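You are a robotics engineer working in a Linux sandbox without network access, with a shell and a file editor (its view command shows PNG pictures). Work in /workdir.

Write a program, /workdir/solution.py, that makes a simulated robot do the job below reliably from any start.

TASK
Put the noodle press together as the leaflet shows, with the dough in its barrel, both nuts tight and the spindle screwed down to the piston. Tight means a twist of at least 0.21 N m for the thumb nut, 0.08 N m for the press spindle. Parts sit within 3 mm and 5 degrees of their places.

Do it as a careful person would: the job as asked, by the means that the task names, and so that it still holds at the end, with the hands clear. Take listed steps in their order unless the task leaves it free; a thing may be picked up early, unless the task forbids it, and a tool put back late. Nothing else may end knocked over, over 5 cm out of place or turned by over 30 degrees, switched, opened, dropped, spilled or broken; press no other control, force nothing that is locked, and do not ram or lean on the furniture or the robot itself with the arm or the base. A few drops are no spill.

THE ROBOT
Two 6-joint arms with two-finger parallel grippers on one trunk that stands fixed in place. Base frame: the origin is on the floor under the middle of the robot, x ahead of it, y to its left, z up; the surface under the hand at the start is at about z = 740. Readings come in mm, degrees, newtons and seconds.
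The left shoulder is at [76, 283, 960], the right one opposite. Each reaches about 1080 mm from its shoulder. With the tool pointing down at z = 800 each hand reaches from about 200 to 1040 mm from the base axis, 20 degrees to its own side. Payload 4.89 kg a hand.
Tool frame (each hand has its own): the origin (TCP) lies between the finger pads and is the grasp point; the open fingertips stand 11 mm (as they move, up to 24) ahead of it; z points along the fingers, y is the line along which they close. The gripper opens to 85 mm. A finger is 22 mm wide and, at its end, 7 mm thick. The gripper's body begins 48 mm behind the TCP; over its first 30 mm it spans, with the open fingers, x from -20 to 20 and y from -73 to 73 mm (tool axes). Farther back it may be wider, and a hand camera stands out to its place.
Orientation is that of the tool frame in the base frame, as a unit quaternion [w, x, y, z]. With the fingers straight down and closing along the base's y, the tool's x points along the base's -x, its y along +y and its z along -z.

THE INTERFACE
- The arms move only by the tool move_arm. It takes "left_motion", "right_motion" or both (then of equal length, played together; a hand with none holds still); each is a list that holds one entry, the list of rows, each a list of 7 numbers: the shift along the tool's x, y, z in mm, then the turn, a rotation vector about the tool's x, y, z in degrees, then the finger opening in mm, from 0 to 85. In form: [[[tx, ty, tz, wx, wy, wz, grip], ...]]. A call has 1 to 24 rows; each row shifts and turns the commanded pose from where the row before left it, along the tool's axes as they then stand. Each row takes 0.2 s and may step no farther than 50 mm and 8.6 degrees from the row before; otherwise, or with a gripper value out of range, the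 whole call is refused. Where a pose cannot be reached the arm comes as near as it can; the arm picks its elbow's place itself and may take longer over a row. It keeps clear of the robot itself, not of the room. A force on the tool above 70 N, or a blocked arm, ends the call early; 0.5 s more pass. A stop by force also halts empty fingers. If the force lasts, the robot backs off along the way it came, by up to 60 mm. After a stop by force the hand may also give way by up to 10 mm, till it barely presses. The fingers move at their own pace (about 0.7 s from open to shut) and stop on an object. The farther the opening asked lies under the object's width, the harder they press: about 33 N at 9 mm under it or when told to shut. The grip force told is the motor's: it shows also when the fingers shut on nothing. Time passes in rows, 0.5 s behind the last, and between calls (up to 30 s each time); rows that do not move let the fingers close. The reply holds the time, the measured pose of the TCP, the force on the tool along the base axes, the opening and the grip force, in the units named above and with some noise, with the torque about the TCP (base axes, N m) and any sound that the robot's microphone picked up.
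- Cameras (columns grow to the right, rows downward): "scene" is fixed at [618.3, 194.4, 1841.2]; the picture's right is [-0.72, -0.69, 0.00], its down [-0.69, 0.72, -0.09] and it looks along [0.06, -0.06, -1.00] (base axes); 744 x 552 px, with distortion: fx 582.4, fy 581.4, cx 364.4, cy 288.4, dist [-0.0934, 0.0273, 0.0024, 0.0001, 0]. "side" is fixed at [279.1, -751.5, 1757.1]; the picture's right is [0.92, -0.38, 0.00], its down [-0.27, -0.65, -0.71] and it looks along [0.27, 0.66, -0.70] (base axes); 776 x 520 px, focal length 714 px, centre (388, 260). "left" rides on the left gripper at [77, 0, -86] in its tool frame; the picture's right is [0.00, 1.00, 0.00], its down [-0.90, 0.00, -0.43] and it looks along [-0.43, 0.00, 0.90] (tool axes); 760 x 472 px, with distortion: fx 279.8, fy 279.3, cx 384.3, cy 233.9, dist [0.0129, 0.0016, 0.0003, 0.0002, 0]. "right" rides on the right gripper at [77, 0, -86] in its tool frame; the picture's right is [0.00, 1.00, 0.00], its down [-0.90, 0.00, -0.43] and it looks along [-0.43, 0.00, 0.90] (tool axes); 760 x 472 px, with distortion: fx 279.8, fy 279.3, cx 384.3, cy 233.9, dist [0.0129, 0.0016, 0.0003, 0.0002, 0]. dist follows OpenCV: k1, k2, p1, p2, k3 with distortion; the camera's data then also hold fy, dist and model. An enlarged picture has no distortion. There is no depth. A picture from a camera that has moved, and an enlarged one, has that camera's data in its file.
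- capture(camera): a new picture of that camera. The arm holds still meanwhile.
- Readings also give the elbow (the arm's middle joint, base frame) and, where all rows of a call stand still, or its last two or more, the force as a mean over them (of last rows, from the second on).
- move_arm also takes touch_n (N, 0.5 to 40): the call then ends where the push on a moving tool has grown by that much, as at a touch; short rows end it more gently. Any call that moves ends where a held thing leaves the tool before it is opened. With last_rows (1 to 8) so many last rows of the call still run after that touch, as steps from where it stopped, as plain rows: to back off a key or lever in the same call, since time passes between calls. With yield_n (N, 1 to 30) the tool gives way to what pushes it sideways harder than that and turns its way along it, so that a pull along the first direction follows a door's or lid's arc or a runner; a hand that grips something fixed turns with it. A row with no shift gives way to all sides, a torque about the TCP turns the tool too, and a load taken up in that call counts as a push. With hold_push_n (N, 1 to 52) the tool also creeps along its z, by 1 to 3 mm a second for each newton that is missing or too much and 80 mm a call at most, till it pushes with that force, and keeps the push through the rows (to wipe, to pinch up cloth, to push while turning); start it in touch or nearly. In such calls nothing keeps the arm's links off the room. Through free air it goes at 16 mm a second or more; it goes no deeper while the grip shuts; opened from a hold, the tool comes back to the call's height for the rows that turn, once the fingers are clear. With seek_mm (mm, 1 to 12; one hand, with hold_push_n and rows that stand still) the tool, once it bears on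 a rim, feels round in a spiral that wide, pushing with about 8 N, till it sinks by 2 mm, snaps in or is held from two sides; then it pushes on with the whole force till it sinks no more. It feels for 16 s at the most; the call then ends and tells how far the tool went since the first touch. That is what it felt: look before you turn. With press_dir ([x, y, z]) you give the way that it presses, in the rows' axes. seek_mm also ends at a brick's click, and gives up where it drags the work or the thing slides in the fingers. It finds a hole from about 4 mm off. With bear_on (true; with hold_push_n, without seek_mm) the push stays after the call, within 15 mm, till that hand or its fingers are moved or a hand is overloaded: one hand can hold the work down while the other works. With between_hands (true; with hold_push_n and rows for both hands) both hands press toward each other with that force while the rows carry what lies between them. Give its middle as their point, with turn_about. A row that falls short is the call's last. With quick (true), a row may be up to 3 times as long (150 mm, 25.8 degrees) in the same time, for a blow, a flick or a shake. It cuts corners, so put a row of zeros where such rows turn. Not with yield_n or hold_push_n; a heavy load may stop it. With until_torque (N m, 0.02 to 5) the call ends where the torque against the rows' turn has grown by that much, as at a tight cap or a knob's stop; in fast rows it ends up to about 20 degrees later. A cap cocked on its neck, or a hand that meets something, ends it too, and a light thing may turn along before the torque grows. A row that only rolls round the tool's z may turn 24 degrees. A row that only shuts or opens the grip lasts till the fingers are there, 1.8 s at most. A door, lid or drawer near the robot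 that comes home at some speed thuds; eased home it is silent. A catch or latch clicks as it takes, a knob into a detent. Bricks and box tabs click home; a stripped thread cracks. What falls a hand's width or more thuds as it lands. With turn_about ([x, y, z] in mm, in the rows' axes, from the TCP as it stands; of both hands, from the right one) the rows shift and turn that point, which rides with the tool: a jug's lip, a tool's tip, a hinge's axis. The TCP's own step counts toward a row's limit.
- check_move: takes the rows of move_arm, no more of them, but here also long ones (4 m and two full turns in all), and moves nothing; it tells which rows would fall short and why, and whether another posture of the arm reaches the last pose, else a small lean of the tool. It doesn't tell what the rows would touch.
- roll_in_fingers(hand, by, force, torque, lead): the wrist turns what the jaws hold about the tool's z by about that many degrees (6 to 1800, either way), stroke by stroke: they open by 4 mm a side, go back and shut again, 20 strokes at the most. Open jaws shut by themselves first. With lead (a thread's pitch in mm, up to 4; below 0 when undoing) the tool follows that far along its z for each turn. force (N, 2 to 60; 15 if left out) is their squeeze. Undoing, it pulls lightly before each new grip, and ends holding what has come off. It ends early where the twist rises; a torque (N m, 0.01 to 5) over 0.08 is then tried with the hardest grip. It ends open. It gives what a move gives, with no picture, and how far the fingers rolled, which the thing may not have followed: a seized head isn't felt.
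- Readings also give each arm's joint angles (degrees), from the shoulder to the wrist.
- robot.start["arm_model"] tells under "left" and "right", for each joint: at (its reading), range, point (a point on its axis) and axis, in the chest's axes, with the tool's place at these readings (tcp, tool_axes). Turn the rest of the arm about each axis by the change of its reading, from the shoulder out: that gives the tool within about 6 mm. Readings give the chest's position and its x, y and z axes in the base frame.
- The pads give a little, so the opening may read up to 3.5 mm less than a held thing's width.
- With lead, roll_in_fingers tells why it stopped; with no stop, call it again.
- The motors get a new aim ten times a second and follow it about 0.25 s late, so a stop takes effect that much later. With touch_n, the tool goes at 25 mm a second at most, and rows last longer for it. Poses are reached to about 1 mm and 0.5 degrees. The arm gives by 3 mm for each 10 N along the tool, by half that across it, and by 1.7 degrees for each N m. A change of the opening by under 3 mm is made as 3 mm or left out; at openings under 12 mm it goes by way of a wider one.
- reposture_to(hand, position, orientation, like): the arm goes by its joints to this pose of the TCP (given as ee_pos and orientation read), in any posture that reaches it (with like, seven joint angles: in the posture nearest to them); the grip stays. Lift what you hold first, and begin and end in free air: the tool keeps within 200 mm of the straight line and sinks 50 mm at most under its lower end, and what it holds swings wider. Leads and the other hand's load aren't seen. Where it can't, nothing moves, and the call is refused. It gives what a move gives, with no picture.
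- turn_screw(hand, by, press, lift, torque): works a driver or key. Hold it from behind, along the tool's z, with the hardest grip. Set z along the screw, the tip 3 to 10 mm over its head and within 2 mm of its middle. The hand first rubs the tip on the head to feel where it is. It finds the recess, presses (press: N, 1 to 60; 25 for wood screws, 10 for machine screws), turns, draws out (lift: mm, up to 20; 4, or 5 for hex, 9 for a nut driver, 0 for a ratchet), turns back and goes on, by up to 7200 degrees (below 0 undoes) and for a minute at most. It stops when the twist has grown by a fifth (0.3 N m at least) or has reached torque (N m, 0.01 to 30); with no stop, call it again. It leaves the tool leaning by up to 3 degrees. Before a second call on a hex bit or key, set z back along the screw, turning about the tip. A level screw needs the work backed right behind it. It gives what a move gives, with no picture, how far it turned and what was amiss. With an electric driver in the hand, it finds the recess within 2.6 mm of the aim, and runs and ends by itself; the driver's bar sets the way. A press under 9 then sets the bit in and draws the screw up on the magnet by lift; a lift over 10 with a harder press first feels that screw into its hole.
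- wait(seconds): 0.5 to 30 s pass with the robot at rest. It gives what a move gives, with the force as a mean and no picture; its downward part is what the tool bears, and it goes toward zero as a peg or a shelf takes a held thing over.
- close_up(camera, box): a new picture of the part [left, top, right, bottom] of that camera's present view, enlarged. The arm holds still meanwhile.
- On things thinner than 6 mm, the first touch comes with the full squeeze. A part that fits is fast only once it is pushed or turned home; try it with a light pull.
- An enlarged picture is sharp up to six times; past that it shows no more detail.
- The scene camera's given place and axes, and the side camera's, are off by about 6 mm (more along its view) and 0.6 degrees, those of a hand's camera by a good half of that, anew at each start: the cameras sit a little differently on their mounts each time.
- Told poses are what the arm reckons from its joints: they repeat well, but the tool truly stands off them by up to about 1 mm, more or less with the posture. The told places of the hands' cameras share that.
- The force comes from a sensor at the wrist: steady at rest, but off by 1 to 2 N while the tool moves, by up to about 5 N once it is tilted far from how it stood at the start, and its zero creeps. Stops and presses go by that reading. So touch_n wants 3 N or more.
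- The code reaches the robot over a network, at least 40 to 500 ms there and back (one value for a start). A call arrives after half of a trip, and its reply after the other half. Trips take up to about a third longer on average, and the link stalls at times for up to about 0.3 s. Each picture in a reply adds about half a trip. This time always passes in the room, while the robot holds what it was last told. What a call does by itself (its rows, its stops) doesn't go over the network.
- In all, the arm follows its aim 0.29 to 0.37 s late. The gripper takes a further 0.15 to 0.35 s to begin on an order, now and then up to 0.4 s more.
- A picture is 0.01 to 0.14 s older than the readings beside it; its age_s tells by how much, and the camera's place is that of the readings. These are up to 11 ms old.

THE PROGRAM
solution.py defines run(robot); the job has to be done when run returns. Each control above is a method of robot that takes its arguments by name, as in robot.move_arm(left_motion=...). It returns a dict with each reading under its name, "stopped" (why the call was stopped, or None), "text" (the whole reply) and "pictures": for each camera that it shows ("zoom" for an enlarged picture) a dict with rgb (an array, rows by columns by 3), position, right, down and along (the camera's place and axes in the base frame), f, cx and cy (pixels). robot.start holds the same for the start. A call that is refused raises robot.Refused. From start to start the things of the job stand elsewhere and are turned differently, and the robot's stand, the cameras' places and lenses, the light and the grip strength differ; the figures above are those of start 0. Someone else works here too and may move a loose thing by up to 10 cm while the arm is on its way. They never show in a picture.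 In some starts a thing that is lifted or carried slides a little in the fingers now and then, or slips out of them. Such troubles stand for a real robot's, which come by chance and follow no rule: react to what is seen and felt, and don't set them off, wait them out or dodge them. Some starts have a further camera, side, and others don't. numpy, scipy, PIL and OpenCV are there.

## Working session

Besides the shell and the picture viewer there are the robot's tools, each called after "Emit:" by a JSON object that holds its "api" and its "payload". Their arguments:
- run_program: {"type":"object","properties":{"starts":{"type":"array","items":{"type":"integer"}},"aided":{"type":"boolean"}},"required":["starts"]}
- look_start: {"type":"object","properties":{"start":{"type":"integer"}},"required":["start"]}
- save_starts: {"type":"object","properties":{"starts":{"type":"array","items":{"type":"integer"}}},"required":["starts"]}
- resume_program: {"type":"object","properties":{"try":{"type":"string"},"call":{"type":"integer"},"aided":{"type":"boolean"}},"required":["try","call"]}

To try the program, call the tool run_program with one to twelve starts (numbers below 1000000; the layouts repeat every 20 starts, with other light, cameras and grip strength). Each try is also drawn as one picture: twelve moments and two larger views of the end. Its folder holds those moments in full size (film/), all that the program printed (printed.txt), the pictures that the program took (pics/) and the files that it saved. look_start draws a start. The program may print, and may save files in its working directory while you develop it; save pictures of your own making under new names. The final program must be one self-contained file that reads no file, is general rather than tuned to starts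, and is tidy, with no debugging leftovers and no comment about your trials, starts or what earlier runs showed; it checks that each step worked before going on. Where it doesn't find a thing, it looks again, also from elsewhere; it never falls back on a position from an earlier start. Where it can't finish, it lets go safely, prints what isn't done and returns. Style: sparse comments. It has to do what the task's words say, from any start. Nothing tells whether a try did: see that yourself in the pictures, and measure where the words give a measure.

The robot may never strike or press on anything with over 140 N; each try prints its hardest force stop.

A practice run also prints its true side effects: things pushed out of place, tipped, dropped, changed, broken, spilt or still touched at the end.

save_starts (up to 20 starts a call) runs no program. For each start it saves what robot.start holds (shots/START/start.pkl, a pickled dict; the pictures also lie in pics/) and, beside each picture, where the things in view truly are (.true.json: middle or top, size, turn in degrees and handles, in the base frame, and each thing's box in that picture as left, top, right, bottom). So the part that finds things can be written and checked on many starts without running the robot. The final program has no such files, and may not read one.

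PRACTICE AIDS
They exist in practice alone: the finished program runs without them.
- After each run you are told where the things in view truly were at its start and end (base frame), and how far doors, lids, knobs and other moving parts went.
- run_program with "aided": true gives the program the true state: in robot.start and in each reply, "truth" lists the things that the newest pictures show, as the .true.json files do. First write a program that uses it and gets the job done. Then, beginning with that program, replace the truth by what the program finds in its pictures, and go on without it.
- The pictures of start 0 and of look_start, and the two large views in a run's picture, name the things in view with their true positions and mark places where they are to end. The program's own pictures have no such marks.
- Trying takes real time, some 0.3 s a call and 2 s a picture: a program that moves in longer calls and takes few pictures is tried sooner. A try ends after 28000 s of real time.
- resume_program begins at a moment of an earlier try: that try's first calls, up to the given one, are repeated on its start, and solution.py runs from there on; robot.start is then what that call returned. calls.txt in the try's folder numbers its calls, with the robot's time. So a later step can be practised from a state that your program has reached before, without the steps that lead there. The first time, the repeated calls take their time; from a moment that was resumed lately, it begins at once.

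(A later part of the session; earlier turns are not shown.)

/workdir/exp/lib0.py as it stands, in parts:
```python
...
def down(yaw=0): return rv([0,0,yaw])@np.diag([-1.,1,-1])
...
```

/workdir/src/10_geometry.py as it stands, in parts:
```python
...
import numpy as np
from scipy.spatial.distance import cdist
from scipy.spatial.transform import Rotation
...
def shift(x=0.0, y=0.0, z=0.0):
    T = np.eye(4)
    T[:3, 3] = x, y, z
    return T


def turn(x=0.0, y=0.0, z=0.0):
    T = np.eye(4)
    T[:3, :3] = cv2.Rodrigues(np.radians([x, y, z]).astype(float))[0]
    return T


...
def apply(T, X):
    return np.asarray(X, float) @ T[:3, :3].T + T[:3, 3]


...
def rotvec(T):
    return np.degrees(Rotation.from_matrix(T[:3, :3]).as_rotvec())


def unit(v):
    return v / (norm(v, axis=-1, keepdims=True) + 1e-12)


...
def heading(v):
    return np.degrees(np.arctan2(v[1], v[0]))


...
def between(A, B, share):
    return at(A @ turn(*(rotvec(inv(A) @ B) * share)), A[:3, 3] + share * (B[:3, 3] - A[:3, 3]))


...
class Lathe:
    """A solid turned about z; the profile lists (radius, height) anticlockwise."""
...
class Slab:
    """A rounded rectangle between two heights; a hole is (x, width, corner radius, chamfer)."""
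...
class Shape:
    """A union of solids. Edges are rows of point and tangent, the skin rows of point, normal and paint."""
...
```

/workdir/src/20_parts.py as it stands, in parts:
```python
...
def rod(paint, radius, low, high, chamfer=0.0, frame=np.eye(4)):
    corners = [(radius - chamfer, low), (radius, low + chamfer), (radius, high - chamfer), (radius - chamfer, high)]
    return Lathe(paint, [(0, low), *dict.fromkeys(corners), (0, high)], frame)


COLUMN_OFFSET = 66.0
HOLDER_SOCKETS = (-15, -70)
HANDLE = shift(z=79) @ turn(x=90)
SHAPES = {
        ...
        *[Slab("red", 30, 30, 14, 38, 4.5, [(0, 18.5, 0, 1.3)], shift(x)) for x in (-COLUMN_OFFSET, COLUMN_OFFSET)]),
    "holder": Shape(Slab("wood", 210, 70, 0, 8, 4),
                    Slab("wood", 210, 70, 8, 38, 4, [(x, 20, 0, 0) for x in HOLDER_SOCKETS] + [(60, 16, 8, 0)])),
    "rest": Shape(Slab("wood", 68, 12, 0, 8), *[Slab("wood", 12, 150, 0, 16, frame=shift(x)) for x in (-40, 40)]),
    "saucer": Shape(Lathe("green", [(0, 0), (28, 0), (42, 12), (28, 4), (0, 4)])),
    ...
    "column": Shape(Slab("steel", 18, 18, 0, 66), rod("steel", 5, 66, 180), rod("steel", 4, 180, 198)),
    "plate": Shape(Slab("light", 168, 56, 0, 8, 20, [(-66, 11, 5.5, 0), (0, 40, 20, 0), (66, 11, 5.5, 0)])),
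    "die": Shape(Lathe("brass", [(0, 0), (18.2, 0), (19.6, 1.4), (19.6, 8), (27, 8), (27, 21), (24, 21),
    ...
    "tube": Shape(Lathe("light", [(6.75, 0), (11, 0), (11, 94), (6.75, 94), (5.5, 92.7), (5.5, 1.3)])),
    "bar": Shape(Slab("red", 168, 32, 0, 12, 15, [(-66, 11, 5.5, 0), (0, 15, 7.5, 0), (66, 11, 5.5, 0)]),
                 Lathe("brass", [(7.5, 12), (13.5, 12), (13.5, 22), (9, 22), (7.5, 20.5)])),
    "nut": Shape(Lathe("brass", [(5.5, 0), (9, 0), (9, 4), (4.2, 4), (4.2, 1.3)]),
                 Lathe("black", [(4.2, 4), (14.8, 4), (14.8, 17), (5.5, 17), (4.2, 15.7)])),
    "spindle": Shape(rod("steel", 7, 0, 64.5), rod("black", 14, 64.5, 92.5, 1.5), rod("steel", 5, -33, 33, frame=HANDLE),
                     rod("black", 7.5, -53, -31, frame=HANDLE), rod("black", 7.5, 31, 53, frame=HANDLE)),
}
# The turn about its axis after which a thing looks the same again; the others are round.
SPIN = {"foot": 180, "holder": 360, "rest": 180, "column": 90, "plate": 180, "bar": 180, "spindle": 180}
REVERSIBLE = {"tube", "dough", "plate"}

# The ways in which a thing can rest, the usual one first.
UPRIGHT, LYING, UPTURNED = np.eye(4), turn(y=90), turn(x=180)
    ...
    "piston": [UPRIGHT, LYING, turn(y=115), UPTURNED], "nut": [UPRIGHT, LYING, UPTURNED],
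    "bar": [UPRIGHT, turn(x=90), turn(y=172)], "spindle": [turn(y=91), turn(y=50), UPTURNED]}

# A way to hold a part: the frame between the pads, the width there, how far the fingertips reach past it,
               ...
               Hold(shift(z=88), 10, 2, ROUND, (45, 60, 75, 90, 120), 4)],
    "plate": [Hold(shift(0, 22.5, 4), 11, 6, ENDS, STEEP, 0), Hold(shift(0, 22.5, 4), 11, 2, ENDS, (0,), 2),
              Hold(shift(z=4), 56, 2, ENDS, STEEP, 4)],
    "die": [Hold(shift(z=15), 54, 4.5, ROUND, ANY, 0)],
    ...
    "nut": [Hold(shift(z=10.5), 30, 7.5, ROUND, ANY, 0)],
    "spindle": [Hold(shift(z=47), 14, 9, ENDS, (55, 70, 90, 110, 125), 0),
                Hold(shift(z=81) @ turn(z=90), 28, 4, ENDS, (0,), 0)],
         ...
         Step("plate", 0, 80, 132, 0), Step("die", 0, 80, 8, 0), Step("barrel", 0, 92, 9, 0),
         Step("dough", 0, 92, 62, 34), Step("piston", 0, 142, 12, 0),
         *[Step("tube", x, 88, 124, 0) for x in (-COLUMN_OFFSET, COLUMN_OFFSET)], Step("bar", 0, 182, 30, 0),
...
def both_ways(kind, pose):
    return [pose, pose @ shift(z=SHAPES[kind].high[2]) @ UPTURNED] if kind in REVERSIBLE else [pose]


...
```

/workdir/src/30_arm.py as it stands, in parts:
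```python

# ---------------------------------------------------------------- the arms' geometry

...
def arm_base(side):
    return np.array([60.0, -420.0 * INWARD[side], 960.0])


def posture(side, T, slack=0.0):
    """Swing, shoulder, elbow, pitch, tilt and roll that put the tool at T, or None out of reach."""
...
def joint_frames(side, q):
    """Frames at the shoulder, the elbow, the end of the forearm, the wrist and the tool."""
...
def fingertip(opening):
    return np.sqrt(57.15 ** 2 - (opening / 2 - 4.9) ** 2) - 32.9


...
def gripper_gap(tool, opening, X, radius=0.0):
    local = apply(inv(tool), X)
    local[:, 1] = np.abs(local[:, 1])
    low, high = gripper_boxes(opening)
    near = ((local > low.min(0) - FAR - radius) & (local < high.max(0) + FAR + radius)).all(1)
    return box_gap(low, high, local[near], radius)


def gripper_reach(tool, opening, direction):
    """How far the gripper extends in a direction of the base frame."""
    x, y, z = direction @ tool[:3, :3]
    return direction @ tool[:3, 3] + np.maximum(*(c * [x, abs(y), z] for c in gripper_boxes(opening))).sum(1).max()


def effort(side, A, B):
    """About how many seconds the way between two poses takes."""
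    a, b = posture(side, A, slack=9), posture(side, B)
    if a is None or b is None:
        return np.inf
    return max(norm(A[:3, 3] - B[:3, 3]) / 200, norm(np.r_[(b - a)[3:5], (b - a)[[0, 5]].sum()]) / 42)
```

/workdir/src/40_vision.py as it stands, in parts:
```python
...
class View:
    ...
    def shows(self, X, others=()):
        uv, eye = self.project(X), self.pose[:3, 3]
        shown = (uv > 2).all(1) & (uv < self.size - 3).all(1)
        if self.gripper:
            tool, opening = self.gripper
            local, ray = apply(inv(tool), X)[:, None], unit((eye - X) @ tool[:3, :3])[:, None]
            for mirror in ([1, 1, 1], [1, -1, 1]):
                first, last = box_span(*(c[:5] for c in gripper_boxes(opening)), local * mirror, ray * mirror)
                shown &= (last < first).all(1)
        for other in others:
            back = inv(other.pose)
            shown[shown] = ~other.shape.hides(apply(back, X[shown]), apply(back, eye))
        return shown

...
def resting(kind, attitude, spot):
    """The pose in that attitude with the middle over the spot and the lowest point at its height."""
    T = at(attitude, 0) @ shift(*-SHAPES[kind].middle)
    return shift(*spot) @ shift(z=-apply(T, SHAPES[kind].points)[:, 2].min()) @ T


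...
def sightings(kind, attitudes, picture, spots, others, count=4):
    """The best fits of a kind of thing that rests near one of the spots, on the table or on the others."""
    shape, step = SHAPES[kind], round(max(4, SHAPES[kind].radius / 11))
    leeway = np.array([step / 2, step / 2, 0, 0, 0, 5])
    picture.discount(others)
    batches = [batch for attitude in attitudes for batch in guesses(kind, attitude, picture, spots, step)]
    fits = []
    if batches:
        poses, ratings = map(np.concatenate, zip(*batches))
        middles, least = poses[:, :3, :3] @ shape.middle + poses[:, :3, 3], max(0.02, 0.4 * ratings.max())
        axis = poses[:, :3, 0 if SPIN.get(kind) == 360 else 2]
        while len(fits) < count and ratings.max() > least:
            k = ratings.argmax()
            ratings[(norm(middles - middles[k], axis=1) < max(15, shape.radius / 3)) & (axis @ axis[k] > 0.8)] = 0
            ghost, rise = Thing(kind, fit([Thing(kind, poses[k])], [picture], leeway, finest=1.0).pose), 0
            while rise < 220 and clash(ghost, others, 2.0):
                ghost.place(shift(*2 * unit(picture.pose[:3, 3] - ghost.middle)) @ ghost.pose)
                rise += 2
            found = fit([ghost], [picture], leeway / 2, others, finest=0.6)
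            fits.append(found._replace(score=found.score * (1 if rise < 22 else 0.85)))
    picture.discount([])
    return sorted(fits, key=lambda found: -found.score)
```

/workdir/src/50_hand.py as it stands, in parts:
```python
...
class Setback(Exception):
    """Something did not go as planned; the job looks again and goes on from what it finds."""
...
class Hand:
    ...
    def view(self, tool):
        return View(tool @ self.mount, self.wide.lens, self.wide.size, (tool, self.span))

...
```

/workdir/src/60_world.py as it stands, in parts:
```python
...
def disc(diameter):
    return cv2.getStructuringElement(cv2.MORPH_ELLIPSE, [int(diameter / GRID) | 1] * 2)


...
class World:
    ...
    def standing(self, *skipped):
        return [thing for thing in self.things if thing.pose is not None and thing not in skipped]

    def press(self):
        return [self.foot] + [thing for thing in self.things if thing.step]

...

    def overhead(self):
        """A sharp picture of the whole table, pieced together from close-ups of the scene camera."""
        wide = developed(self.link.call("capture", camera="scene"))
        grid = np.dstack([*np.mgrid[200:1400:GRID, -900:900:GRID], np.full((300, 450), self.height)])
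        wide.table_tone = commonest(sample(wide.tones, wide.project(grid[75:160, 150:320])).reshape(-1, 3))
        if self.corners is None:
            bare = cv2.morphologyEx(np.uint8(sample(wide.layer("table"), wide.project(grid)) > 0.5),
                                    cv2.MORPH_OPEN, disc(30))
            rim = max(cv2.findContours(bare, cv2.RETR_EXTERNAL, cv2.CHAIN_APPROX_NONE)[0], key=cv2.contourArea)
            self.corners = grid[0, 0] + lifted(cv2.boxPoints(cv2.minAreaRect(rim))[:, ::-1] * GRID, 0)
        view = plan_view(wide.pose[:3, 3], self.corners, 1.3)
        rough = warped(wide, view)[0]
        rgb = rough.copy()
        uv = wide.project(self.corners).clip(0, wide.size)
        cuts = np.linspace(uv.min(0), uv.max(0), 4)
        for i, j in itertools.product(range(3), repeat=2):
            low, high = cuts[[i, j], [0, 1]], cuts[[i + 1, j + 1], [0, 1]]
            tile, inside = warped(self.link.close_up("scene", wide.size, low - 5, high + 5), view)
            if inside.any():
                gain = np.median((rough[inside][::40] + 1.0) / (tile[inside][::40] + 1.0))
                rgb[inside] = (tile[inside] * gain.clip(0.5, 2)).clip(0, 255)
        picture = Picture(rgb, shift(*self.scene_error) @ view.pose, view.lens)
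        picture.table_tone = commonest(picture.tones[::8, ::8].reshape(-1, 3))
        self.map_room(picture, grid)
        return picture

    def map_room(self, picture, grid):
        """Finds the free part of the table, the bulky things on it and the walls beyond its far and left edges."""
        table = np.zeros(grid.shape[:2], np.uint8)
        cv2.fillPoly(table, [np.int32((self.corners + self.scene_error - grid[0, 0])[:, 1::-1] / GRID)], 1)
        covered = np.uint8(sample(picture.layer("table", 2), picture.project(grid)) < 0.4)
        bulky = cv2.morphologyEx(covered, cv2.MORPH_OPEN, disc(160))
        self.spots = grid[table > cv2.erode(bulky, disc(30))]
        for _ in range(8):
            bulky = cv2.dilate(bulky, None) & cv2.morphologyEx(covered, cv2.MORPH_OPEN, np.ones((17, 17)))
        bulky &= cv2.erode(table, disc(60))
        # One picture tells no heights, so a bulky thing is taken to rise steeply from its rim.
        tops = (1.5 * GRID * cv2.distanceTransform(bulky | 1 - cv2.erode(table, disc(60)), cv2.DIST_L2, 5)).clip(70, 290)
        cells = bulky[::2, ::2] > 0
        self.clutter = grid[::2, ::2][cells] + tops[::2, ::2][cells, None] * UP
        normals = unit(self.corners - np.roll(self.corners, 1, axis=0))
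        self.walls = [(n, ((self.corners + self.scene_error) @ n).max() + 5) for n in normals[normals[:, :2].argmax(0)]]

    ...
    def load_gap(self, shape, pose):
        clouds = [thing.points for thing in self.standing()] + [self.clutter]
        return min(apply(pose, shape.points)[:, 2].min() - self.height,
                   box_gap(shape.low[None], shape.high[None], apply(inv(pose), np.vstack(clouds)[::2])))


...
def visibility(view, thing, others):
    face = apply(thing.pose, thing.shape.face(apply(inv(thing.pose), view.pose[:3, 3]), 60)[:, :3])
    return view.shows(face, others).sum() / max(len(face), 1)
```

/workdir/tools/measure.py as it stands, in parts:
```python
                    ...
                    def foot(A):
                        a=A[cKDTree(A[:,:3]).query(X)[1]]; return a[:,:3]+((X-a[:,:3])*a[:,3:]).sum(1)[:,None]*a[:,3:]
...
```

View /workdir/view/a.png

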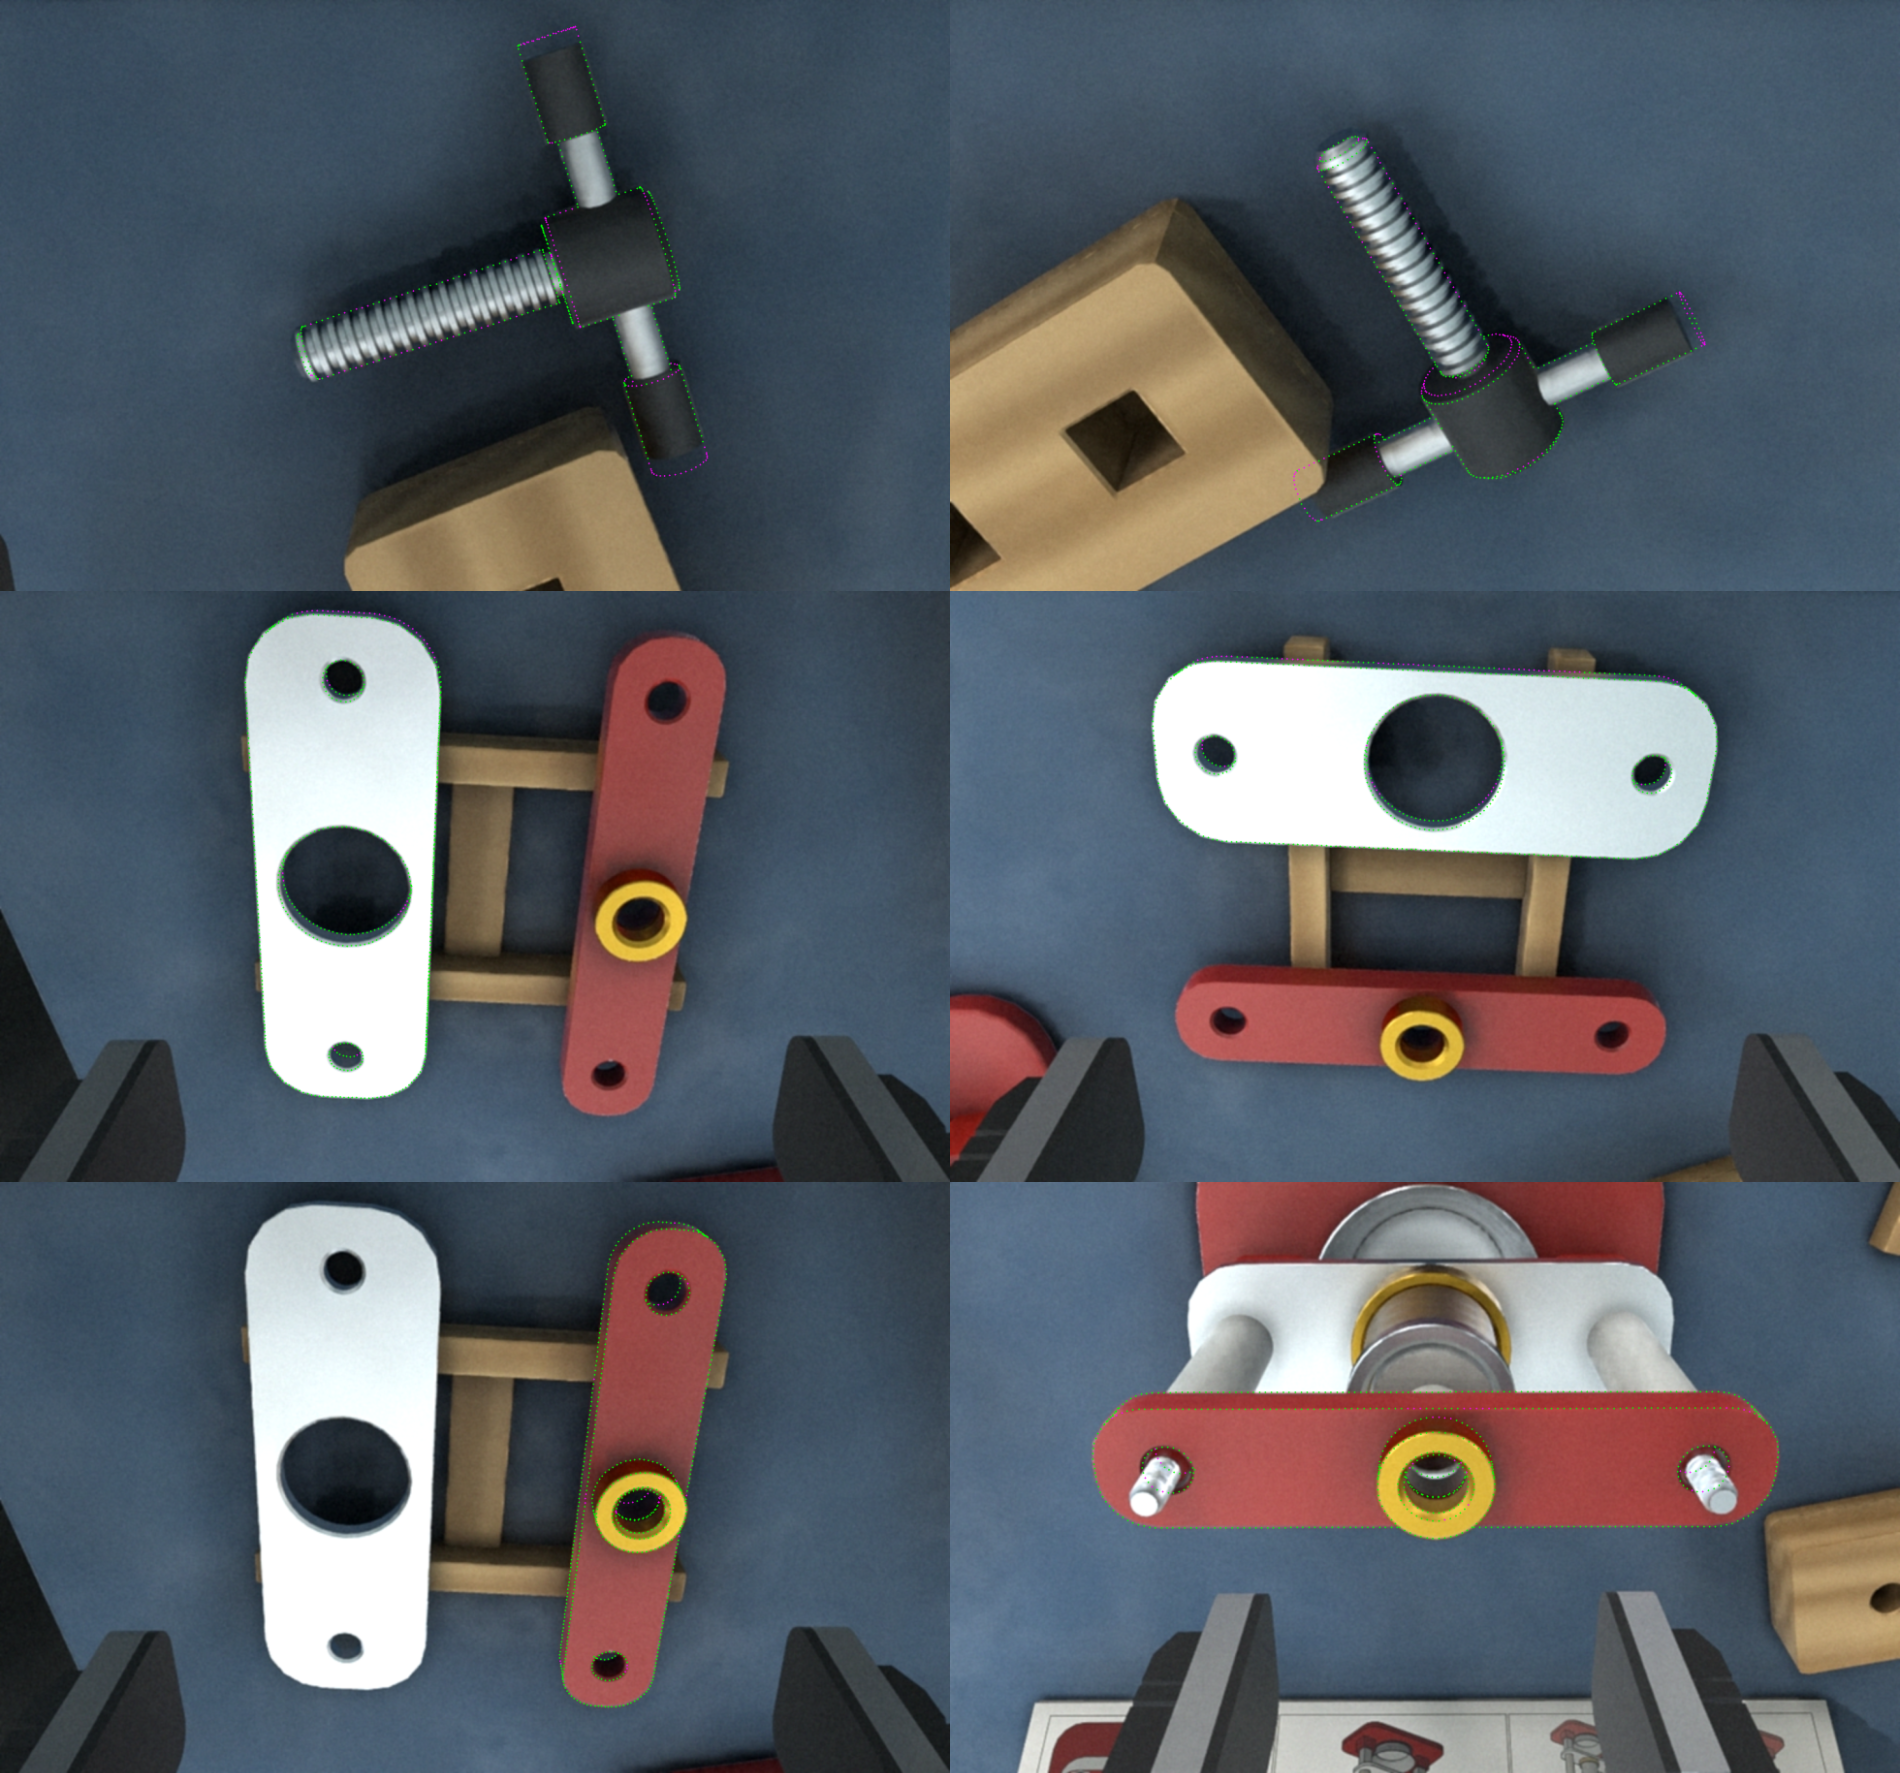

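```bash
cd /workdir && python3 - <<'E'
import re
def sub(f,a,b):
    s=open(f).read(); assert s.count(a)==1,(f,a,s.count(a)); open(f,'w').write(s.replace(a,b))
f='src/20_parts.py'
sub(f,'HOLDER_SOCKETS = (-15, -70)','HOLDER_SOCKETS = (-70, -15, 15, 70)')
sub(f,'shift(z=79) @','shift(z=79.6) @')
sub(f,'''Shape(Slab("wood", 210, 70, 0, 8, 4),
                    Slab("wood", 210, 70, 8, 38, 4, [(x, 20, 0, 0) for x in HOLDER_SOCKETS] + [(60, 16, 8, 0)])),''','Shape(Slab("wood", 210, 70, 0, 38, 6)),')
sub(f,'Slab("wood", 68, 12, 0, 8)','Slab("wood", 68, 20, 0, 6)')
sub(f,'''Shape(Slab("light", 168, 56, 0, 8, 20, [(-66, 11, 5.5, 0), (0, 40, 20, 0), (66, 11, 5.5, 0)])),''','''Shape(Slab("light", 168, 56, 0, 8, 20.5, [*COLUMN_HOLES, (0, 40, 20, 1.3)])),''')
sub(f,'''Shape(Slab("red", 168, 32, 0, 12, 15, [(-66, 11, 5.5, 0), (0, 15, 7.5, 0), (66, 11, 5.5, 0)]),
                 Lathe("brass", [(7.5, 12), (13.5, 12), (13.5, 22), (9, 22), (7.5, 20.5)])),''','''Shape(Slab("red", 168, 32, 0, 12, 14, [*COLUMN_HOLES, (0, 15, 7.5, 0)]),
                 Lathe("brass", [(7.5, 12), (13.9, 12), (13.9, 22), (9, 22), (7.5, 20.5)])),''')
sub(f,'HANDLE = ','COLUMN_HOLES = [(x, 10.8, 5.4, 1.1) for x in (-COLUMN_OFFSET, COLUMN_OFFSET)]\nHANDLE = ')
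sub(f,'''Shape(rod("steel", 7, 0, 64.5), rod("black", 14, 64.5, 92.5, 1.5), rod("steel", 5, -33, 33, frame=HANDLE),
                     rod("black", 7.5, -53, -31, frame=HANDLE), rod("black", 7.5, 31, 53, frame=HANDLE)),''','''Shape(rod("steel", 6.8, 0, 66, 1.2), rod("black", 14, 65, 92.3, 1.2),
                     rod("steel", 5, -32, 32, frame=HANDLE),
                     rod("black", 7.2, -51.3, -31, frame=HANDLE), rod("black", 7.2, 31, 51.3, frame=HANDLE)),''')
sub(f,'"holder": 360','"holder": 180')
f='src/40_vision.py'
sub(f,'''        axis = poses[:, :3, 0 if SPIN.get(kind) == 360 else 2]
''','''        axis = poses[:, :3, 2]
''')
sub(f,'''            fits.append(found._replace(score=found.score * (1 if rise < 22 else 0.85)))
''','''            trust = (1 if rise < 22 else 0.85) * picture.shows(ghost.points[::9]).mean()
            fits.append(found._replace(score=found.score * trust))
''')
f='src/60_world.py'
sub(f,'self.spots = grid[table > cv2.erode(bulky, disc(30))]','self.spots = grid[cv2.erode(np.uint8(table > cv2.erode(bulky, disc(60))), disc(24))]')
E
cat > tools/sub.py <<'E'
def sub(f,a,b,n=1):
    f='/workdir/'+f if '/' in f else __import__('glob').glob(f'/workdir/src/*{f}.py')[0]
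    s=open(f).read(); assert s.count(a)==n,(f,a,s.count(a)); open(f,'w').write(s.replace(a,b))
E
(python3 tools/survey_test.py 20 21 22 23 24 25 26 27 28 29 > /tmp/o1 2>&1 &) ; python3 tools/survey_test.py 31 32 33 34 36 38 39 30 35 37 2>&1; sleep 20; cat /tmp/o1
```

```text
bash:  3001 Killed                     python3 tools/survey_test.py 31 32 33 34 36 38 39 30 35 37 2>&1
```

```bash
cd /workdir && pkill -f survey_test; python3 - <<'E'
import sys; sys.path.insert(0,'tools')
from sub import sub
sub('world','disc(60))), disc(24))]','disc(60))), disc(24)) > 0]')
E
export OMP_NUM_THREADS=1 OPENBLAS_NUM_THREADS=1; python3 tools/survey_test.py 20 21 22 23 24 25 26 27 28 29 > /tmp/o1 2>&1 & python3 tools/survey_test.py 31 32 33 34 36 38 39 30 35 37 2>&1; wait; cat /tmp/o1
```

```text
31 0.9 21.5 [448, 598] foot 0.81, holder 0.83, rest 0.75, saucer 0.75, plate 0.78, bar 0.69, dish 0.80, die 0.80, dough 0.82, column 0.78, column 0.70, spindle 0.53 T13, tube 0.78, tube 0.74, barrel 0.77, piston 0.75, nut 0.78, nut 0.73
32 0.5 20.5 [454, 600] foot 0.78, holder 0.81, rest 0.81, saucer 0.76, plate 0.79, bar 0.75, dish 0.83, die 0.80, dough 0.80, column 0.78, column 0.70, spindle 0.61 T12, tube 0.82, tube 0.82, barrel 0.77, piston 0.78, nut 0.75, nut 0.73
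33 0.5 17.3 [453, 603] foot 0.84, holder 0.85, rest 0.86, saucer 0.69, plate 0.85, bar 0.80, dish 0.80, die 0.79, dough 0.86, column 0.75, column 0.71, spindle 0.56 T10, tube 0.81, tube 0.79, barrel 0.81, piston 0.80, nut 0.73, nut 0.70
34 0.5 18.7 [450, 604] foot 0.82, holder 0.84, rest 0.70, saucer 0.71, plate 0.83, bar 0.80, dish 0.78, die 0.84, dough 0.81, column 0.73, column 0.73, spindle 0.57 T11, tube 0.82, tube 0.81, barrel 0.81, piston 0.76, nut 0.77, nut 0.72
36 0.5 22.3 [454, 604] foot 0.81, holder 0.87, rest 0.70, saucer 0.74, plate 0.82, bar 0.77, dish 0.77, die 0.81, dough 0.81, column 0.79, column 0.71, spindle 0.52 T14, tube 0.84, tube 0.84, barrel 0.79, piston 0.79, nut 0.69, nut 0.69
38 0.5 20.1 [454, 605] foot 0.78, holder 0.78, rest 0.72, saucer 0.72, plate 0.82, bar 0.76, dish 0.75, die 0.80, dough 0.85, column 0.75, column 0.74, spindle 0.51 T11, tube 0.86, tube 0.85, barrel 0.80, piston 0.77, nut 0.70, nut 0.68
39 0.5 22.1 [454, 604] foot 0.79, holder 0.85, rest 0.84, saucer 0.74, plate 0.81, bar 0.78, dish 0.79, die 0.81, dough 0.83, column 0.75, column 0.71, spindle 0.51 T14, tube 0.88, tube 0.86, barrel 0.81, piston 0.80, nut 0.74, nut 0.73
30 0.7 18.6 [457, 605] foot 0.79, holder 0.84, rest 0.86, saucer 0.71, plate 0.85, bar 0.71, dish 0.79, die 0.79, dough 0.83, column 0.75, column 0.70, spindle 0.57 T11, tube 0.86, tube 0.84, barrel 0.78, piston 0.80, nut 0.73, nut 0.72
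35 0.5 26.1 [447, 599] foot 0.79, holder 0.80, rest 0.76, saucer 0.67, plate 0.85, bar 0.81, dish 0.76, die 0.83, dough 0.80, column 0.72, column 0.68, spindle 0.50 T14, tube 0.84, tube 0.83, barrel 0.77, piston 0.78, nut 0.66, nut 0.65
37 0.5 27.6 [453, 604] foot 0.78, holder 0.80, rest 0.80, saucer 0.72, plate 0.82, bar 0.73 E9 T4, dish 0.77, die 0.78, dough 0.84, column 0.72, column 0.69, spindle 0.54 T15, tube 0.84, tube 0.80, barrel 0.81, piston 0.79, nut 0.78, nut 0.66
20 0.9 22.1 [454, 603] foot 0.80, holder 0.82, rest 0.85, saucer 0.67, plate 0.87, bar 0.80, dish 0.75, die 0.81, dough 0.79, column 0.76, column 0.74, spindle 0.55 T13, tube 0.85, tube 0.84, barrel 0.80, piston 0.74, nut 0.69, nut 0.66
21 0.5 20.9 [452, 606] foot 0.78, holder 0.86, rest 0.77, saucer 0.73, plate 0.80, bar 0.79, dish 0.79, die 0.80, dough 0.79, column 0.74, column 0.72, spindle 0.59 T11, tube 0.87, tube 0.86, barrel 0.82, piston 0.80, nut 0.75, nut 0.74
22 0.5 20.7 [448, 598] foot 0.76, holder 0.74, rest 0.77, saucer 0.71, plate 0.80, bar 0.78, dish 0.82, die 0.80, dough 0.82, column 0.73, column 0.70, spindle 0.55 T13, tube 0.83, tube 0.83, barrel 0.76, piston 0.79, nut 0.69, nut 0.67
23 0.5 20.2 [457, 609] foot 0.72, holder 0.71, rest 0.67, saucer 0.65, plate 0.81, bar 0.75, dish 0.75, die 0.77, dough 0.78, column 0.75, column 0.73, spindle 0.58 T12, tube 0.88, tube 0.85, barrel 0.79, piston 0.76, nut 0.72, nut 0.68
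24 0.5 16.8 [454, 610] foot 0.78, holder 0.82, rest 0.83, saucer 0.70, plate 0.83, bar 0.80, dish 0.76, die 0.80, dough 0.76, column 0.77, column 0.72, spindle 0.55 T10, tube 0.85, tube 0.85, barrel 0.79, piston 0.78, nut 0.72, nut 0.69
25 0.6 27.6 [451, 611] foot 0.76, holder 0.84, rest 0.70, saucer 0.66, plate 0.75, bar 0.77, dish 0.74, die 0.77, dough 0.81, column 0.76, column 0.74, spindle 0.63 T15, tube 0.82, tube 0.74, barrel 0.79, piston 0.79, nut 0.64 T2, nut 0.61 T2
26 0.5 22.9 [454, 603] foot 0.79, holder 0.84, rest 0.83, saucer 0.76, plate 0.85, bar 0.66 T5, dish 0.83, die 0.79, dough 0.84, column 0.75, column 0.73, spindle 0.58 T11, tube 0.86, tube 0.85, barrel 0.80, piston 0.76, nut 0.74, nut 0.71
27 0.5 20.6 [455, 601] foot 0.79, holder 0.83, rest 0.80, saucer 0.63, plate 0.87, bar 0.77, dish 0.78, die 0.79, dough 0.80, column 0.79, column 0.76, spindle 0.56 T11, tube 0.84, tube 0.84, barrel 0.75, piston 0.78, nut 0.73, nut 0.65
28 0.5 21.0 [452, 603] foot 0.76, holder 0.75, rest 0.79, saucer 0.69, plate 0.82, bar 0.79, dish 0.80, die 0.77, dough 0.83, column 0.74, column 0.71, spindle 0.62 T12, tube 0.83, tube 0.81, barrel 0.79, piston 0.78, nut 0.73, nut 0.72
29 0.5 27.0 [453, 601] foot 0.80, holder 0.84, rest 0.80, saucer 0.70, plate 0.80, bar 0.82 T4, dish 0.79, die 0.82, dough 0.85, column 0.76, column 0.71, spindle 0.51 E10 T15, tube 0.83, tube 0.83, barrel 0.77, piston 0.80, nut 0.73 E10, nut 0.71
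```

```bash
cd /workdir
cat > src/70_plan.py <<'E'


# ---------------------------------------------------------------- planning

CLEAR, APPROACH, LIFT, CRUISE = 18.0, 60.0, 45.0, 115.0


def raised(T, by):
    return shift(z=by) @ T


def backed(tool, by=APPROACH):
    return tool @ shift(z=-by)


def parking(side):
    return at(DOWN, (220, -300 * INWARD[side], 1060))


def post(world, side):
    """Where an idle hand waits, out of the other's way and with its camera on the press."""
    outward = -INWARD[side]
    wrist = np.array([250, outward * np.clip(outward * world.foot.middle[1] + 360, 300, 430), 1270])
    return shift(*wrist) @ turn(z=heading(world.foot.middle - wrist)) @ turn(y=-38) @ DOWN @ shift(z=TOOL_LENGTH)


def leg(side, A, B):
    """Poses from A to B, one a row, that start and end gently and turn the wrist the way its joints allow."""
    a, b = posture(side, A, slack=360), posture(side, B, slack=360)

    def pose(share):
        return at(joint_frames(side, a + share * (b - a))[-1], A[:3, 3] + share * (B - A)[:3, 3])

    turning = 8 * max(norm(rotvec(inv(pose(k / 8)) @ pose((k + 1) / 8))) for k in range(8))
    rows = np.arange(int(max(norm((B - A)[:3, 3]) / 40, turning / 8)) + 3)
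    pace = np.minimum(rows, rows[::-1]).clip(0, 2) + 1
    return [pose(share) for share in np.cumsum(pace) / pace.sum()] if apart(A, B) + abs((B - A)[2, 3]) > 0.5 else []


def apart(A, B):
    return norm((A - B)[:2, 3]) + 1.5 * norm(rotvec(inv(A) @ B))


def route(world, hand, goal):
    """A free way to the goal: up, across as low as is safe, and down."""
    start, side, load = hand.pose, hand.side, hand.load

    def room(tool):
        return np.array([world.gaps(hand, tool, hand.span).min(),
                         world.load_gap(load.thing.shape, tool @ inv(load.grip)) if load else FAR])

    def free(tool):
        need = np.min([gap - 1.5 + 0.1 * apart(tool, end) for end, gap in ends], axis=0)
        return (room(tool) >= need.clip(-14, CLEAR)).all()

    def aloft(tool, level):
        lowest = -gripper_reach(tool, hand.span, -UP)
        if load:
            lowest = min(lowest, apply(tool @ inv(load.grip), load.thing.shape.points)[:, 2].min())
        tool = raised(tool, max(0, world.height + level - lowest))
        inward = unit(arm_base(side) - tool[:3, 3]) * [1, 1, 0]
        nearer = (shift(*way * inward) @ tool for way in range(0, 150, 15))
        return next((T for T in nearer if posture(side, T, slack=3) is not None), tool)

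    ends = [(end, room(end).clip(max=CLEAR - 6)) for end in (start, goal)]
    levels = [0] * (apart(start, goal) < 200) + list(CRUISE + np.arange(0, 240, 30))
    for hub, level in itertools.product([None, (520, -250 * INWARD[side], 1120)], levels):
        up, over = aloft(start, level), aloft(goal, level)
        stops = [start, up, *([at(up, hub), at(over, hub)] if hub else []), over, goal]
        if all(map(free, stops[1:])):
            poses = [pose for A, B in itertools.pairwise(stops) for pose in leg(side, A, B)]
            if all(map(free, poses)) and all(free(between(A, B, 0.5)) for A, B in itertools.pairwise(poses)):
                return poses
    raise Setback(f"the {side} hand has no free way")


def viewpoint(world, hand, thing, like, eyes=()):
    """A pose, not far from the given one, that shows the thing from another side than the eyes do."""
    rays = [apply(turn(z=around) @ turn(y=slant), UP) for around in range(0, 360, 30) for slant in (15, 30, 45)]
    rays = [ray for ray in rays if all(ray @ unit(eye - thing.middle) < 0.8 for eye in eyes)]
    options, others = [], world.standing(thing)
    for attitude in (at(like, 0), *(turn(z=yaw) @ DOWN for yaw in range(0, 360, 60))):
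        for ray, farther in itertools.product(rays, (0, 60, 140)):
            eye = thing.middle + ray * (165 + 0.7 * thing.shape.radius + farther)
            tool = at(attitude, eye - (attitude @ hand.mount)[:3, 3])
            options.append((effort(hand.side, like, tool) + norm(rotvec(inv(like) @ tool)) / 40 + farther / 100, tool))
    best = (np.inf, None)
    for cost, tool in sorted(options, key=lambda option: option[0]):
        if cost < best[0] and world.gaps(hand, tool, hand.span).min() > CLEAR + 4:
            cost += 8 * (1 - visibility(hand.view(tool), thing, others))
            best = min(best, (cost, tool), key=lambda option: option[0])
    if best[1] is None:
        raise Setback(f"the {hand.side} hand cannot get a view of the {thing.kind}")
    return best[1]


def grip_of(hold, yaw=0, tilt=0):
    return turn(z=yaw) @ hold.frame @ turn(y=tilt) @ DOWN @ shift(z=hold.depth - fingertip(hold.width))


def spins(kind, pose):
    return [pose @ turn(z=yaw) for yaw in range(0, 360, SPIN.get(kind, 15))]


Plan = namedtuple("Plan", "cost hand tool grip width opening goal release final", defaults=[None] * 7 + [True])


class Planner:
    """Chooses the hand and the grip that take a thing to a goal."""

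    def __init__(self, world, thing, hands, whim=0.0):
        self.world, self.thing, self.hands, self.stances = world, thing, hands, {}
        self.ways = sorted(((hold.cost + abs(abs(tilt) - hold.tilts[0]) / 20 + whim * DICE.random(), hold, tilt)
                            for hold in HOLDS[thing.kind] for tilt in {s * t for t in hold.tilts for s in (1, -1)}),
                           key=lambda way: way[0])

    def stance(self, hand, tool, width, rise):
        """The cost of gripping or letting go at this pose, and the opening for it."""
        key = (hand.side, width, rise, *tool.round(2).flat)
        if key not in self.stances:
            self.stances[key] = min((extra + self.crowding(hand, tool, width + play, rise), width + play)
                                    for play, extra in ((18, 0), (9, 1.5)))
        return self.stances[key]

    def crowding(self, hand, tool, opening, rise):
        cost = 0
        for pose in (tool, raised(tool, rise), backed(tool), backed(tool, 25), raised(tool, 20)):
            gaps = self.world.gaps(hand, pose, opening, self.thing)
            if gaps.min() < 1.5 or posture(hand.side, pose) is None:
                return np.inf
            cost = max(cost, 4 * np.exp(-gaps / 5).sum())
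        return cost

    def off_table(self, tool, hold):
        """How far the tool has to stay back to spare the table, or None if the thing is then not between the pads."""
        missing = self.world.height + 1.9 + gripper_reach(tool, hold.width, -UP)
        back = np.ceil(max(missing, 0) / max(-tool[2, 2], 0.01))
        return back if back <= max(hold.depth - 2, 0) else None

    def transfer(self, pose, goals, rise, hands=None):
        best, limit = Plan(np.inf), np.inf
        for (base, hold, tilt), hand in itertools.product(self.ways, hands or self.hands):
            if base > limit:
                break
            reach = norm((pose[:3, 3] - arm_base(hand.side))[:2]) / 200
            for start, yaw in itertools.product(both_ways(self.thing.kind, pose), hold.turns):
                grip = grip_of(hold, yaw, tilt)
                back = self.off_table(start @ grip, hold)
                if back is None or gripper_gap(grip, hold.width + 9, self.thing.shape.points) < 1:
                    continue
                grip = backed(grip, back)
                tool = start @ grip
                cost, opening = self.stance(hand, tool, hold.width, LIFT)
                cost += base + reach + back / 3 + 0.2 * effort(hand.side, hand.pose, backed(tool))
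                for goal in goals:
                    if cost < best.cost and self.off_table(goal @ grip, hold) == 0:
                        more, release = self.stance(hand, goal @ grip, hold.width, rise)
                        if cost + more < best.cost:
                            more += 0.2 * effort(hand.side, tool, goal @ grip)
                        if cost + more < best.cost:
                            best = Plan(cost + more, hand, tool, grip, hold.width, opening, goal, release)
                            limit = min(limit, base + 2.1)
        return best

    def resting_places(self):
        """Poses in which the thing could be put down on the table, each with the turns that are as good."""
        kind = self.thing.kind
        for spot, attitude in itertools.product(self.world.free_spots(self.thing), RESTS.get(kind, [UPRIGHT])):
            for yaw in range(0, SPIN.get(kind, 1) if attitude is UPRIGHT else 360, 30):
                yield spins(kind, resting(kind, turn(z=yaw) @ attitude, spot))

    def plan(self, step):
        """The way to the thing's place, or else to a spot on the table from which there is one."""
        seat = raised(self.world.goal(step), step.short)
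        goals = spins("nut" if step.kind in THREADS else step.kind, seat)
        rise = step.slide - step.short + 35
        plan = self.transfer(self.thing.pose, goals, rise)
        if plan.hand:
            return plan
        for places in self.resting_places():
            plan = self.transfer(self.thing.pose, places, LIFT)
            if plan.hand and self.transfer(plan.goal, goals, rise, self.world.hands).hand:
                return plan._replace(final=False)
        raise Setback(f"no grip on the {self.thing.kind} is free")
E
python3 - <<'E'
import sys; sys.path.insert(0,'tools')
from sub import sub
sub('parts','''"spindle": [turn(y=91), turn(y=50), UPTURNED]}
''','''"spindle": [LYING, turn(y=50), UPTURNED]}
RESTS = {"column": [LYING], "spindle": [LYING], "barrel": ATTITUDES["barrel"][:2],
         **dict.fromkeys(["die", "dough", "piston", "tube", "nut"], [UPRIGHT, LYING])}
''')
sub('parts','# The ways in which a thing can rest, the usual one first.','# The ways in which a thing can rest, the usual one first, and those in which it may be put down.')
sub('parts','''[Hold(shift(0, 22.5, 4), 11, 6, ENDS, STEEP, 0), Hold(shift(0, 22.5, 4), 11, 2, ENDS, (0,), 2),
              Hold(shift(z=4), 56, 2, ENDS, STEEP, 4)],''','''[*[Hold(shift(0, y, 4), 11, 6, ENDS, STEEP, 0) for y in (-22.5, 22.5)],
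              Hold(shift(z=4), 56, 4, ENDS, STEEP, 4)],''')
sub('parts','Hold(shift(z=47), 14, 9,','Hold(shift(z=47), 14, 6.5,')
sub('parts','Step("dough", 0, 92, 62, 34), Step("piston", 0, 142, 12, 0)','Step("dough", 0, 92, 62, 33), Step("piston", 0, 142, 12, 2)')
sub('vision','(c[:5] for','(c[:-1] for')
sub('world','''    def overhead(self):''','''    def free_spots(self, thing):
        """A few roomy spots on the table within easy reach, the best first."""
        spots = self.spots[::11]
        cloud = np.vstack([other.points[::15] for other in self.standing(thing)] + [self.clutter[::5]])
        rim = [cv2.pointPolygonTest(np.float32(self.corners[:, :2]), spot[:2], True) for spot in spots]
        room = np.minimum(cKDTree(cloud[:, :2]).query(spots[:, :2])[0], rim) - thing.shape.radius
        merit = room.clip(max=70) - 0.12 * norm(spots[:, :2] - [560, 0], axis=1) - 1000 * (room < 10)
        for _ in range(3):
            yield spots[merit.argmax()]
            merit[norm(spots - spots[merit.argmax()], axis=1) < 120] -= 100

    def overhead(self):''')
sub('geometry','from scipy.spatial.distance','from scipy.optimize import least_squares\nfrom scipy.spatial import cKDTree\nfrom scipy.spatial.distance')
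E
```

```text
(no output)
```

```bash
cd /workdir && grep -ho "stop [^N].*" runs/0*/printed.txt | cut -c1-220 | sed 's/[0-9.]\+/#/g' | sort | uniq -c | sort -rn | head; python3 - <<'E'
import pickle
D=pickle.load(open('/workdir/shots/0/start.pkl','rb'))
print([j['range'] for j in D['arm_model']['left']['joints']] if 'joints' in D['arm_model']['left'] else D['arm_model']['left'])
print([k for k in D])
E
grep -h -B1 -A8 "until_torque" runs/011_start18/solution.py | tail -32; cut -c1-200 runs/010_start18/printed.txt | head -24
```

```text
     11 stop stopped in row # (right hand): the force on the tool changed by as much as was asked; the commanded pose now lies on the row's line, as far along as the tool got
      9 stop stopped in row # (left hand): the force on the tool changed by as much as was asked; the commanded pose now lies on the row's line, as far along as the tool got
      2 stop stopped in row # (right hand): the torque grew by the amount asked; the commanded pose is now the measured one
      1 stop the twist at the wrist rose to the torque asked for
      1 stop stopped in row # (right hand): the held thing left the tool; the commanded pose is now the measured one
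      1 stop stopped in row # (left hand): the torque grew by the amount asked; the commanded pose is now the measured one
      1 stop stopped in row # (left hand): the force on the tool changed by as much as was asked (hand on the other arm); the commanded pose now lies on the row's line, as far along as the tool got
{'at': [-6.66, 12.43, 0.0, 99.37, 111.85, 89.98, -6.69], 'range': [[-170.0, 170.0], [-95.0, 112.0], [0.0, 0.0], [2.0, 164.0], [-66.0, 273.0], [-170.0, 170.0], [-175.0, 175.0]], 'point': [[60.0, 420.0, 0.0], [76.0, 282.9, 0.0], [76.0, 282.9, 0.0], [151.7, 423.7, 415.0], [513.2, 465.9, 269.5], [527.9, 339.8, 269.5], [627.4, 351.3, 169.6]], 'axis': [[0.0, 0.0, -1.0], [-0.116, 0.9932, 0.0], [0.0, 0.0, 0.0], [-0.116, 0.9932, 0.0], [0.116, -0.9932, 0.0], [0.9932, 0.116, 0.0009], [-0.0009, 0.0003, 1.0]], 'slides': [False, False, False, False, False, False, False], 'tcp': [627.5, 351.3, 27.5], 'tool_axes': [[-1.0, 0.0005, -0.0009], [0.0005, 1.0, -0.0003], [0.0009, -0.0003, -1.0]]}
['stopped', 'text', 't', 'left_ee_pos', 'left_orientation', 'left_wrist_force', 'left_moment', 'left_grip_width', 'left_gripper_force', 'left_joint angles', 'left_elbow', 'right_ee_pos', 'right_orientation', 'right_wrist_force', 'right_moment', 'right_grip_width', 'right_gripper_force', 'right_joint angles', 'right_elbow', 'chest position', 'chest axes', 'pictures', 'arm_model']
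    for k in range(12):
        r=a.rows([[0,0,.25,0,0,22.5,0]]*8,until_torque=0.08); a.info('turn')
        truth(robot,['spindle','piston'])
        if r['stopped']: print(extra(r)); break
        r=robot.capture(camera='side'); t=[t for t in r['truth'] if 'spindle' in t['name']][0]
        a.rows([Z(44),[0,0,-16,0,0,0,44],Z(44)]+[[0,0,0,0,0,-22.5,44]]*8+[Z(44),[0,0,16+a.p[2]-t['foot_top_z'][1]-8,0,0,0,44],Z(44),Z(0)]); a.info('back')
    a.setgrip(40); a.setgrip(0); a.info('regrip')
    for k in range(12):
        a.rows([[0,0,0,0,0,1.5,0]]*2+[Z(0)]*3); a.info('tight'); print(extra(a.st))
        if a.M[2]>.22: break
 t 406.1 p [610.6  -6.4 971.2] F [ 0.5  0.5 -0.1] M [-0.08  0.08  0.03] w 29.9 gf 31.4 q [25.7, 28.4, 0.0, 79.6, 108.1, 90.0, -169.1] stop None
lower t 408.5 p [610.1  -6.3 968.2] F [0.4 0.9 1.1] M [-0.01  0.06  0.02] w 29.9 gf 31.9 q [25.7, 28.5, 0.0, 79.9, 108.5, 90.0, -169.6] stop stopped in row 7 (right hand): the force on the tool change
the commanded pose now lies on the row's line, as far along as the tool got
turn t 413.3 p [610.   -6.1 966.9] F [0.4 0.9 3.1] M [-0.02  0.08  0.05] w 29.9 gf 32.3 q [25.8, 28.5, 0.0, 80.0, 108.7, 90.1, 166.8] stop None
row 2 steps farther than a row can; nothing moved
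back t 419.2 p [610.   -6.2 965.9] F [0.4 0.8 0.4] M [-0.09  0.08  0.02] w 29.6 gf 32.2 q [25.8, 28.6, 0.0, 79.9, 108.5, 90.1, -169.3] stop None
turn t 423.8 p [610.1  -6.4 964.9] F [-0.3  0.9  0.3] M [-0.09  0.08  0.05] w 29.6 gf 31.6 q [25.7, 28.6, 0.0, 80.2, 108.9, 90.0, 166.6] stop None
row 2 steps farther than a row can; nothing moved
back t 429.6 p [610.1  -6.2 964.9] F [0.1 0.9 0.9] M [-0.09  0.06  0.02] w 28.9 gf 31.7 q [25.7, 28.7, 0.0, 80.1, 108.8, 90.1, -169.2] stop None
turn t 435.0 p [610.2  -6.1 963.6] F [0.5 0.3 0.3] M [-0.02  0.11  0.06] w 28.9 gf 31.6 q [25.8, 28.7, 0.0, 80.2, 109.0, 90.1, 166.5] stop None
row 2 steps farther than a row can; nothing moved
back t 440.9 p [609.9  -6.3 963.3] F [0.2 0.4 0.1] M [0.02 0.06 0.02] w 29.6 gf 32.1 q [25.7, 28.7, 0.0, 80.2, 108.9, 89.9, -169.6] stop None
turn t 445.4 p [610.   -6.3 961.9] F [ 0.2  0.3 -0.1] M [-0.04  0.06  0.04] w 29.6 gf 31.6 q [25.7, 28.8, 0.0, 80.4, 109.2, 90.0, 166.5] stop None
row 2 steps farther than a row can; nothing moved
back t 451.2 p [610.1  -6.1 962. ] F [0.6 0.8 0.9] M [-0.06  0.09  0.03] w 29.9 gf 31.6 q [25.8, 28.9, 0.0, 80.1, 108.9, 90.2, -169.3] stop None
turn t 455.0 p [609.9  -6.3 960.9] F [0.9 1.2 3.2] M [-0.06  0.16  0.05] w 29.9 gf 31.7 q [25.7, 28.8, 0.0, 80.6, 109.5, 90.1, 166.7] stop None
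row 2 steps farther than a row can; nothing moved
back t 460.8 p [610.1  -6.4 960. ] F [0.6 0.9 0.4] M [-0.04  0.12  0.03] w 29.6 gf 31.5 q [25.7, 28.9, 0.0, 80.4, 109.2, 90.1, -169.5] stop None
turn t 464.6 p [610.2  -6.3 958.8] F [-0.1  1.2  0. ] M [-0.05  0.07  0.05] w 29.6 gf 32.2 q [25.7, 28.9, 0.0, 80.7, 109.7, 90.0, 166.6] stop None
row 2 steps farther than a row can; nothing moved
back t 470.6 p [610.2  -6.1 958.8] F [0.4 1.  0.1] M [-0.09  0.09  0.02] w 29.2 gf 31.8 q [25.7, 29.0, 0.0, 80.5, 109.4, 89.9, -169.4] stop None
turn t 473.1 p [610.   -6.6 958.3] F [ 0.7 -0.9  0.3] M [-0.13  0.12 -0.2 ] w 28.9 gf 31.5 q [25.7, 28.8, 0.0, 80.9, 109.9, 89.9, -16.0] stop stopped in row 8 (right hand): the torque grew by the amou
right joints allow a turn about the tool's z of: [190.0, -150.0] | stopped in row 8 (right hand): the torque grew by the amount asked; the commanded pose is now the measured one
TRUTH [('thumb nut', [611.0, -6.0, 942.0], 1.0, 0, [934.0, 951.0]), ('thumb nut', [425.0, -388.0, 748.0], -35.0, 0, [740.0, 757.0])]
```

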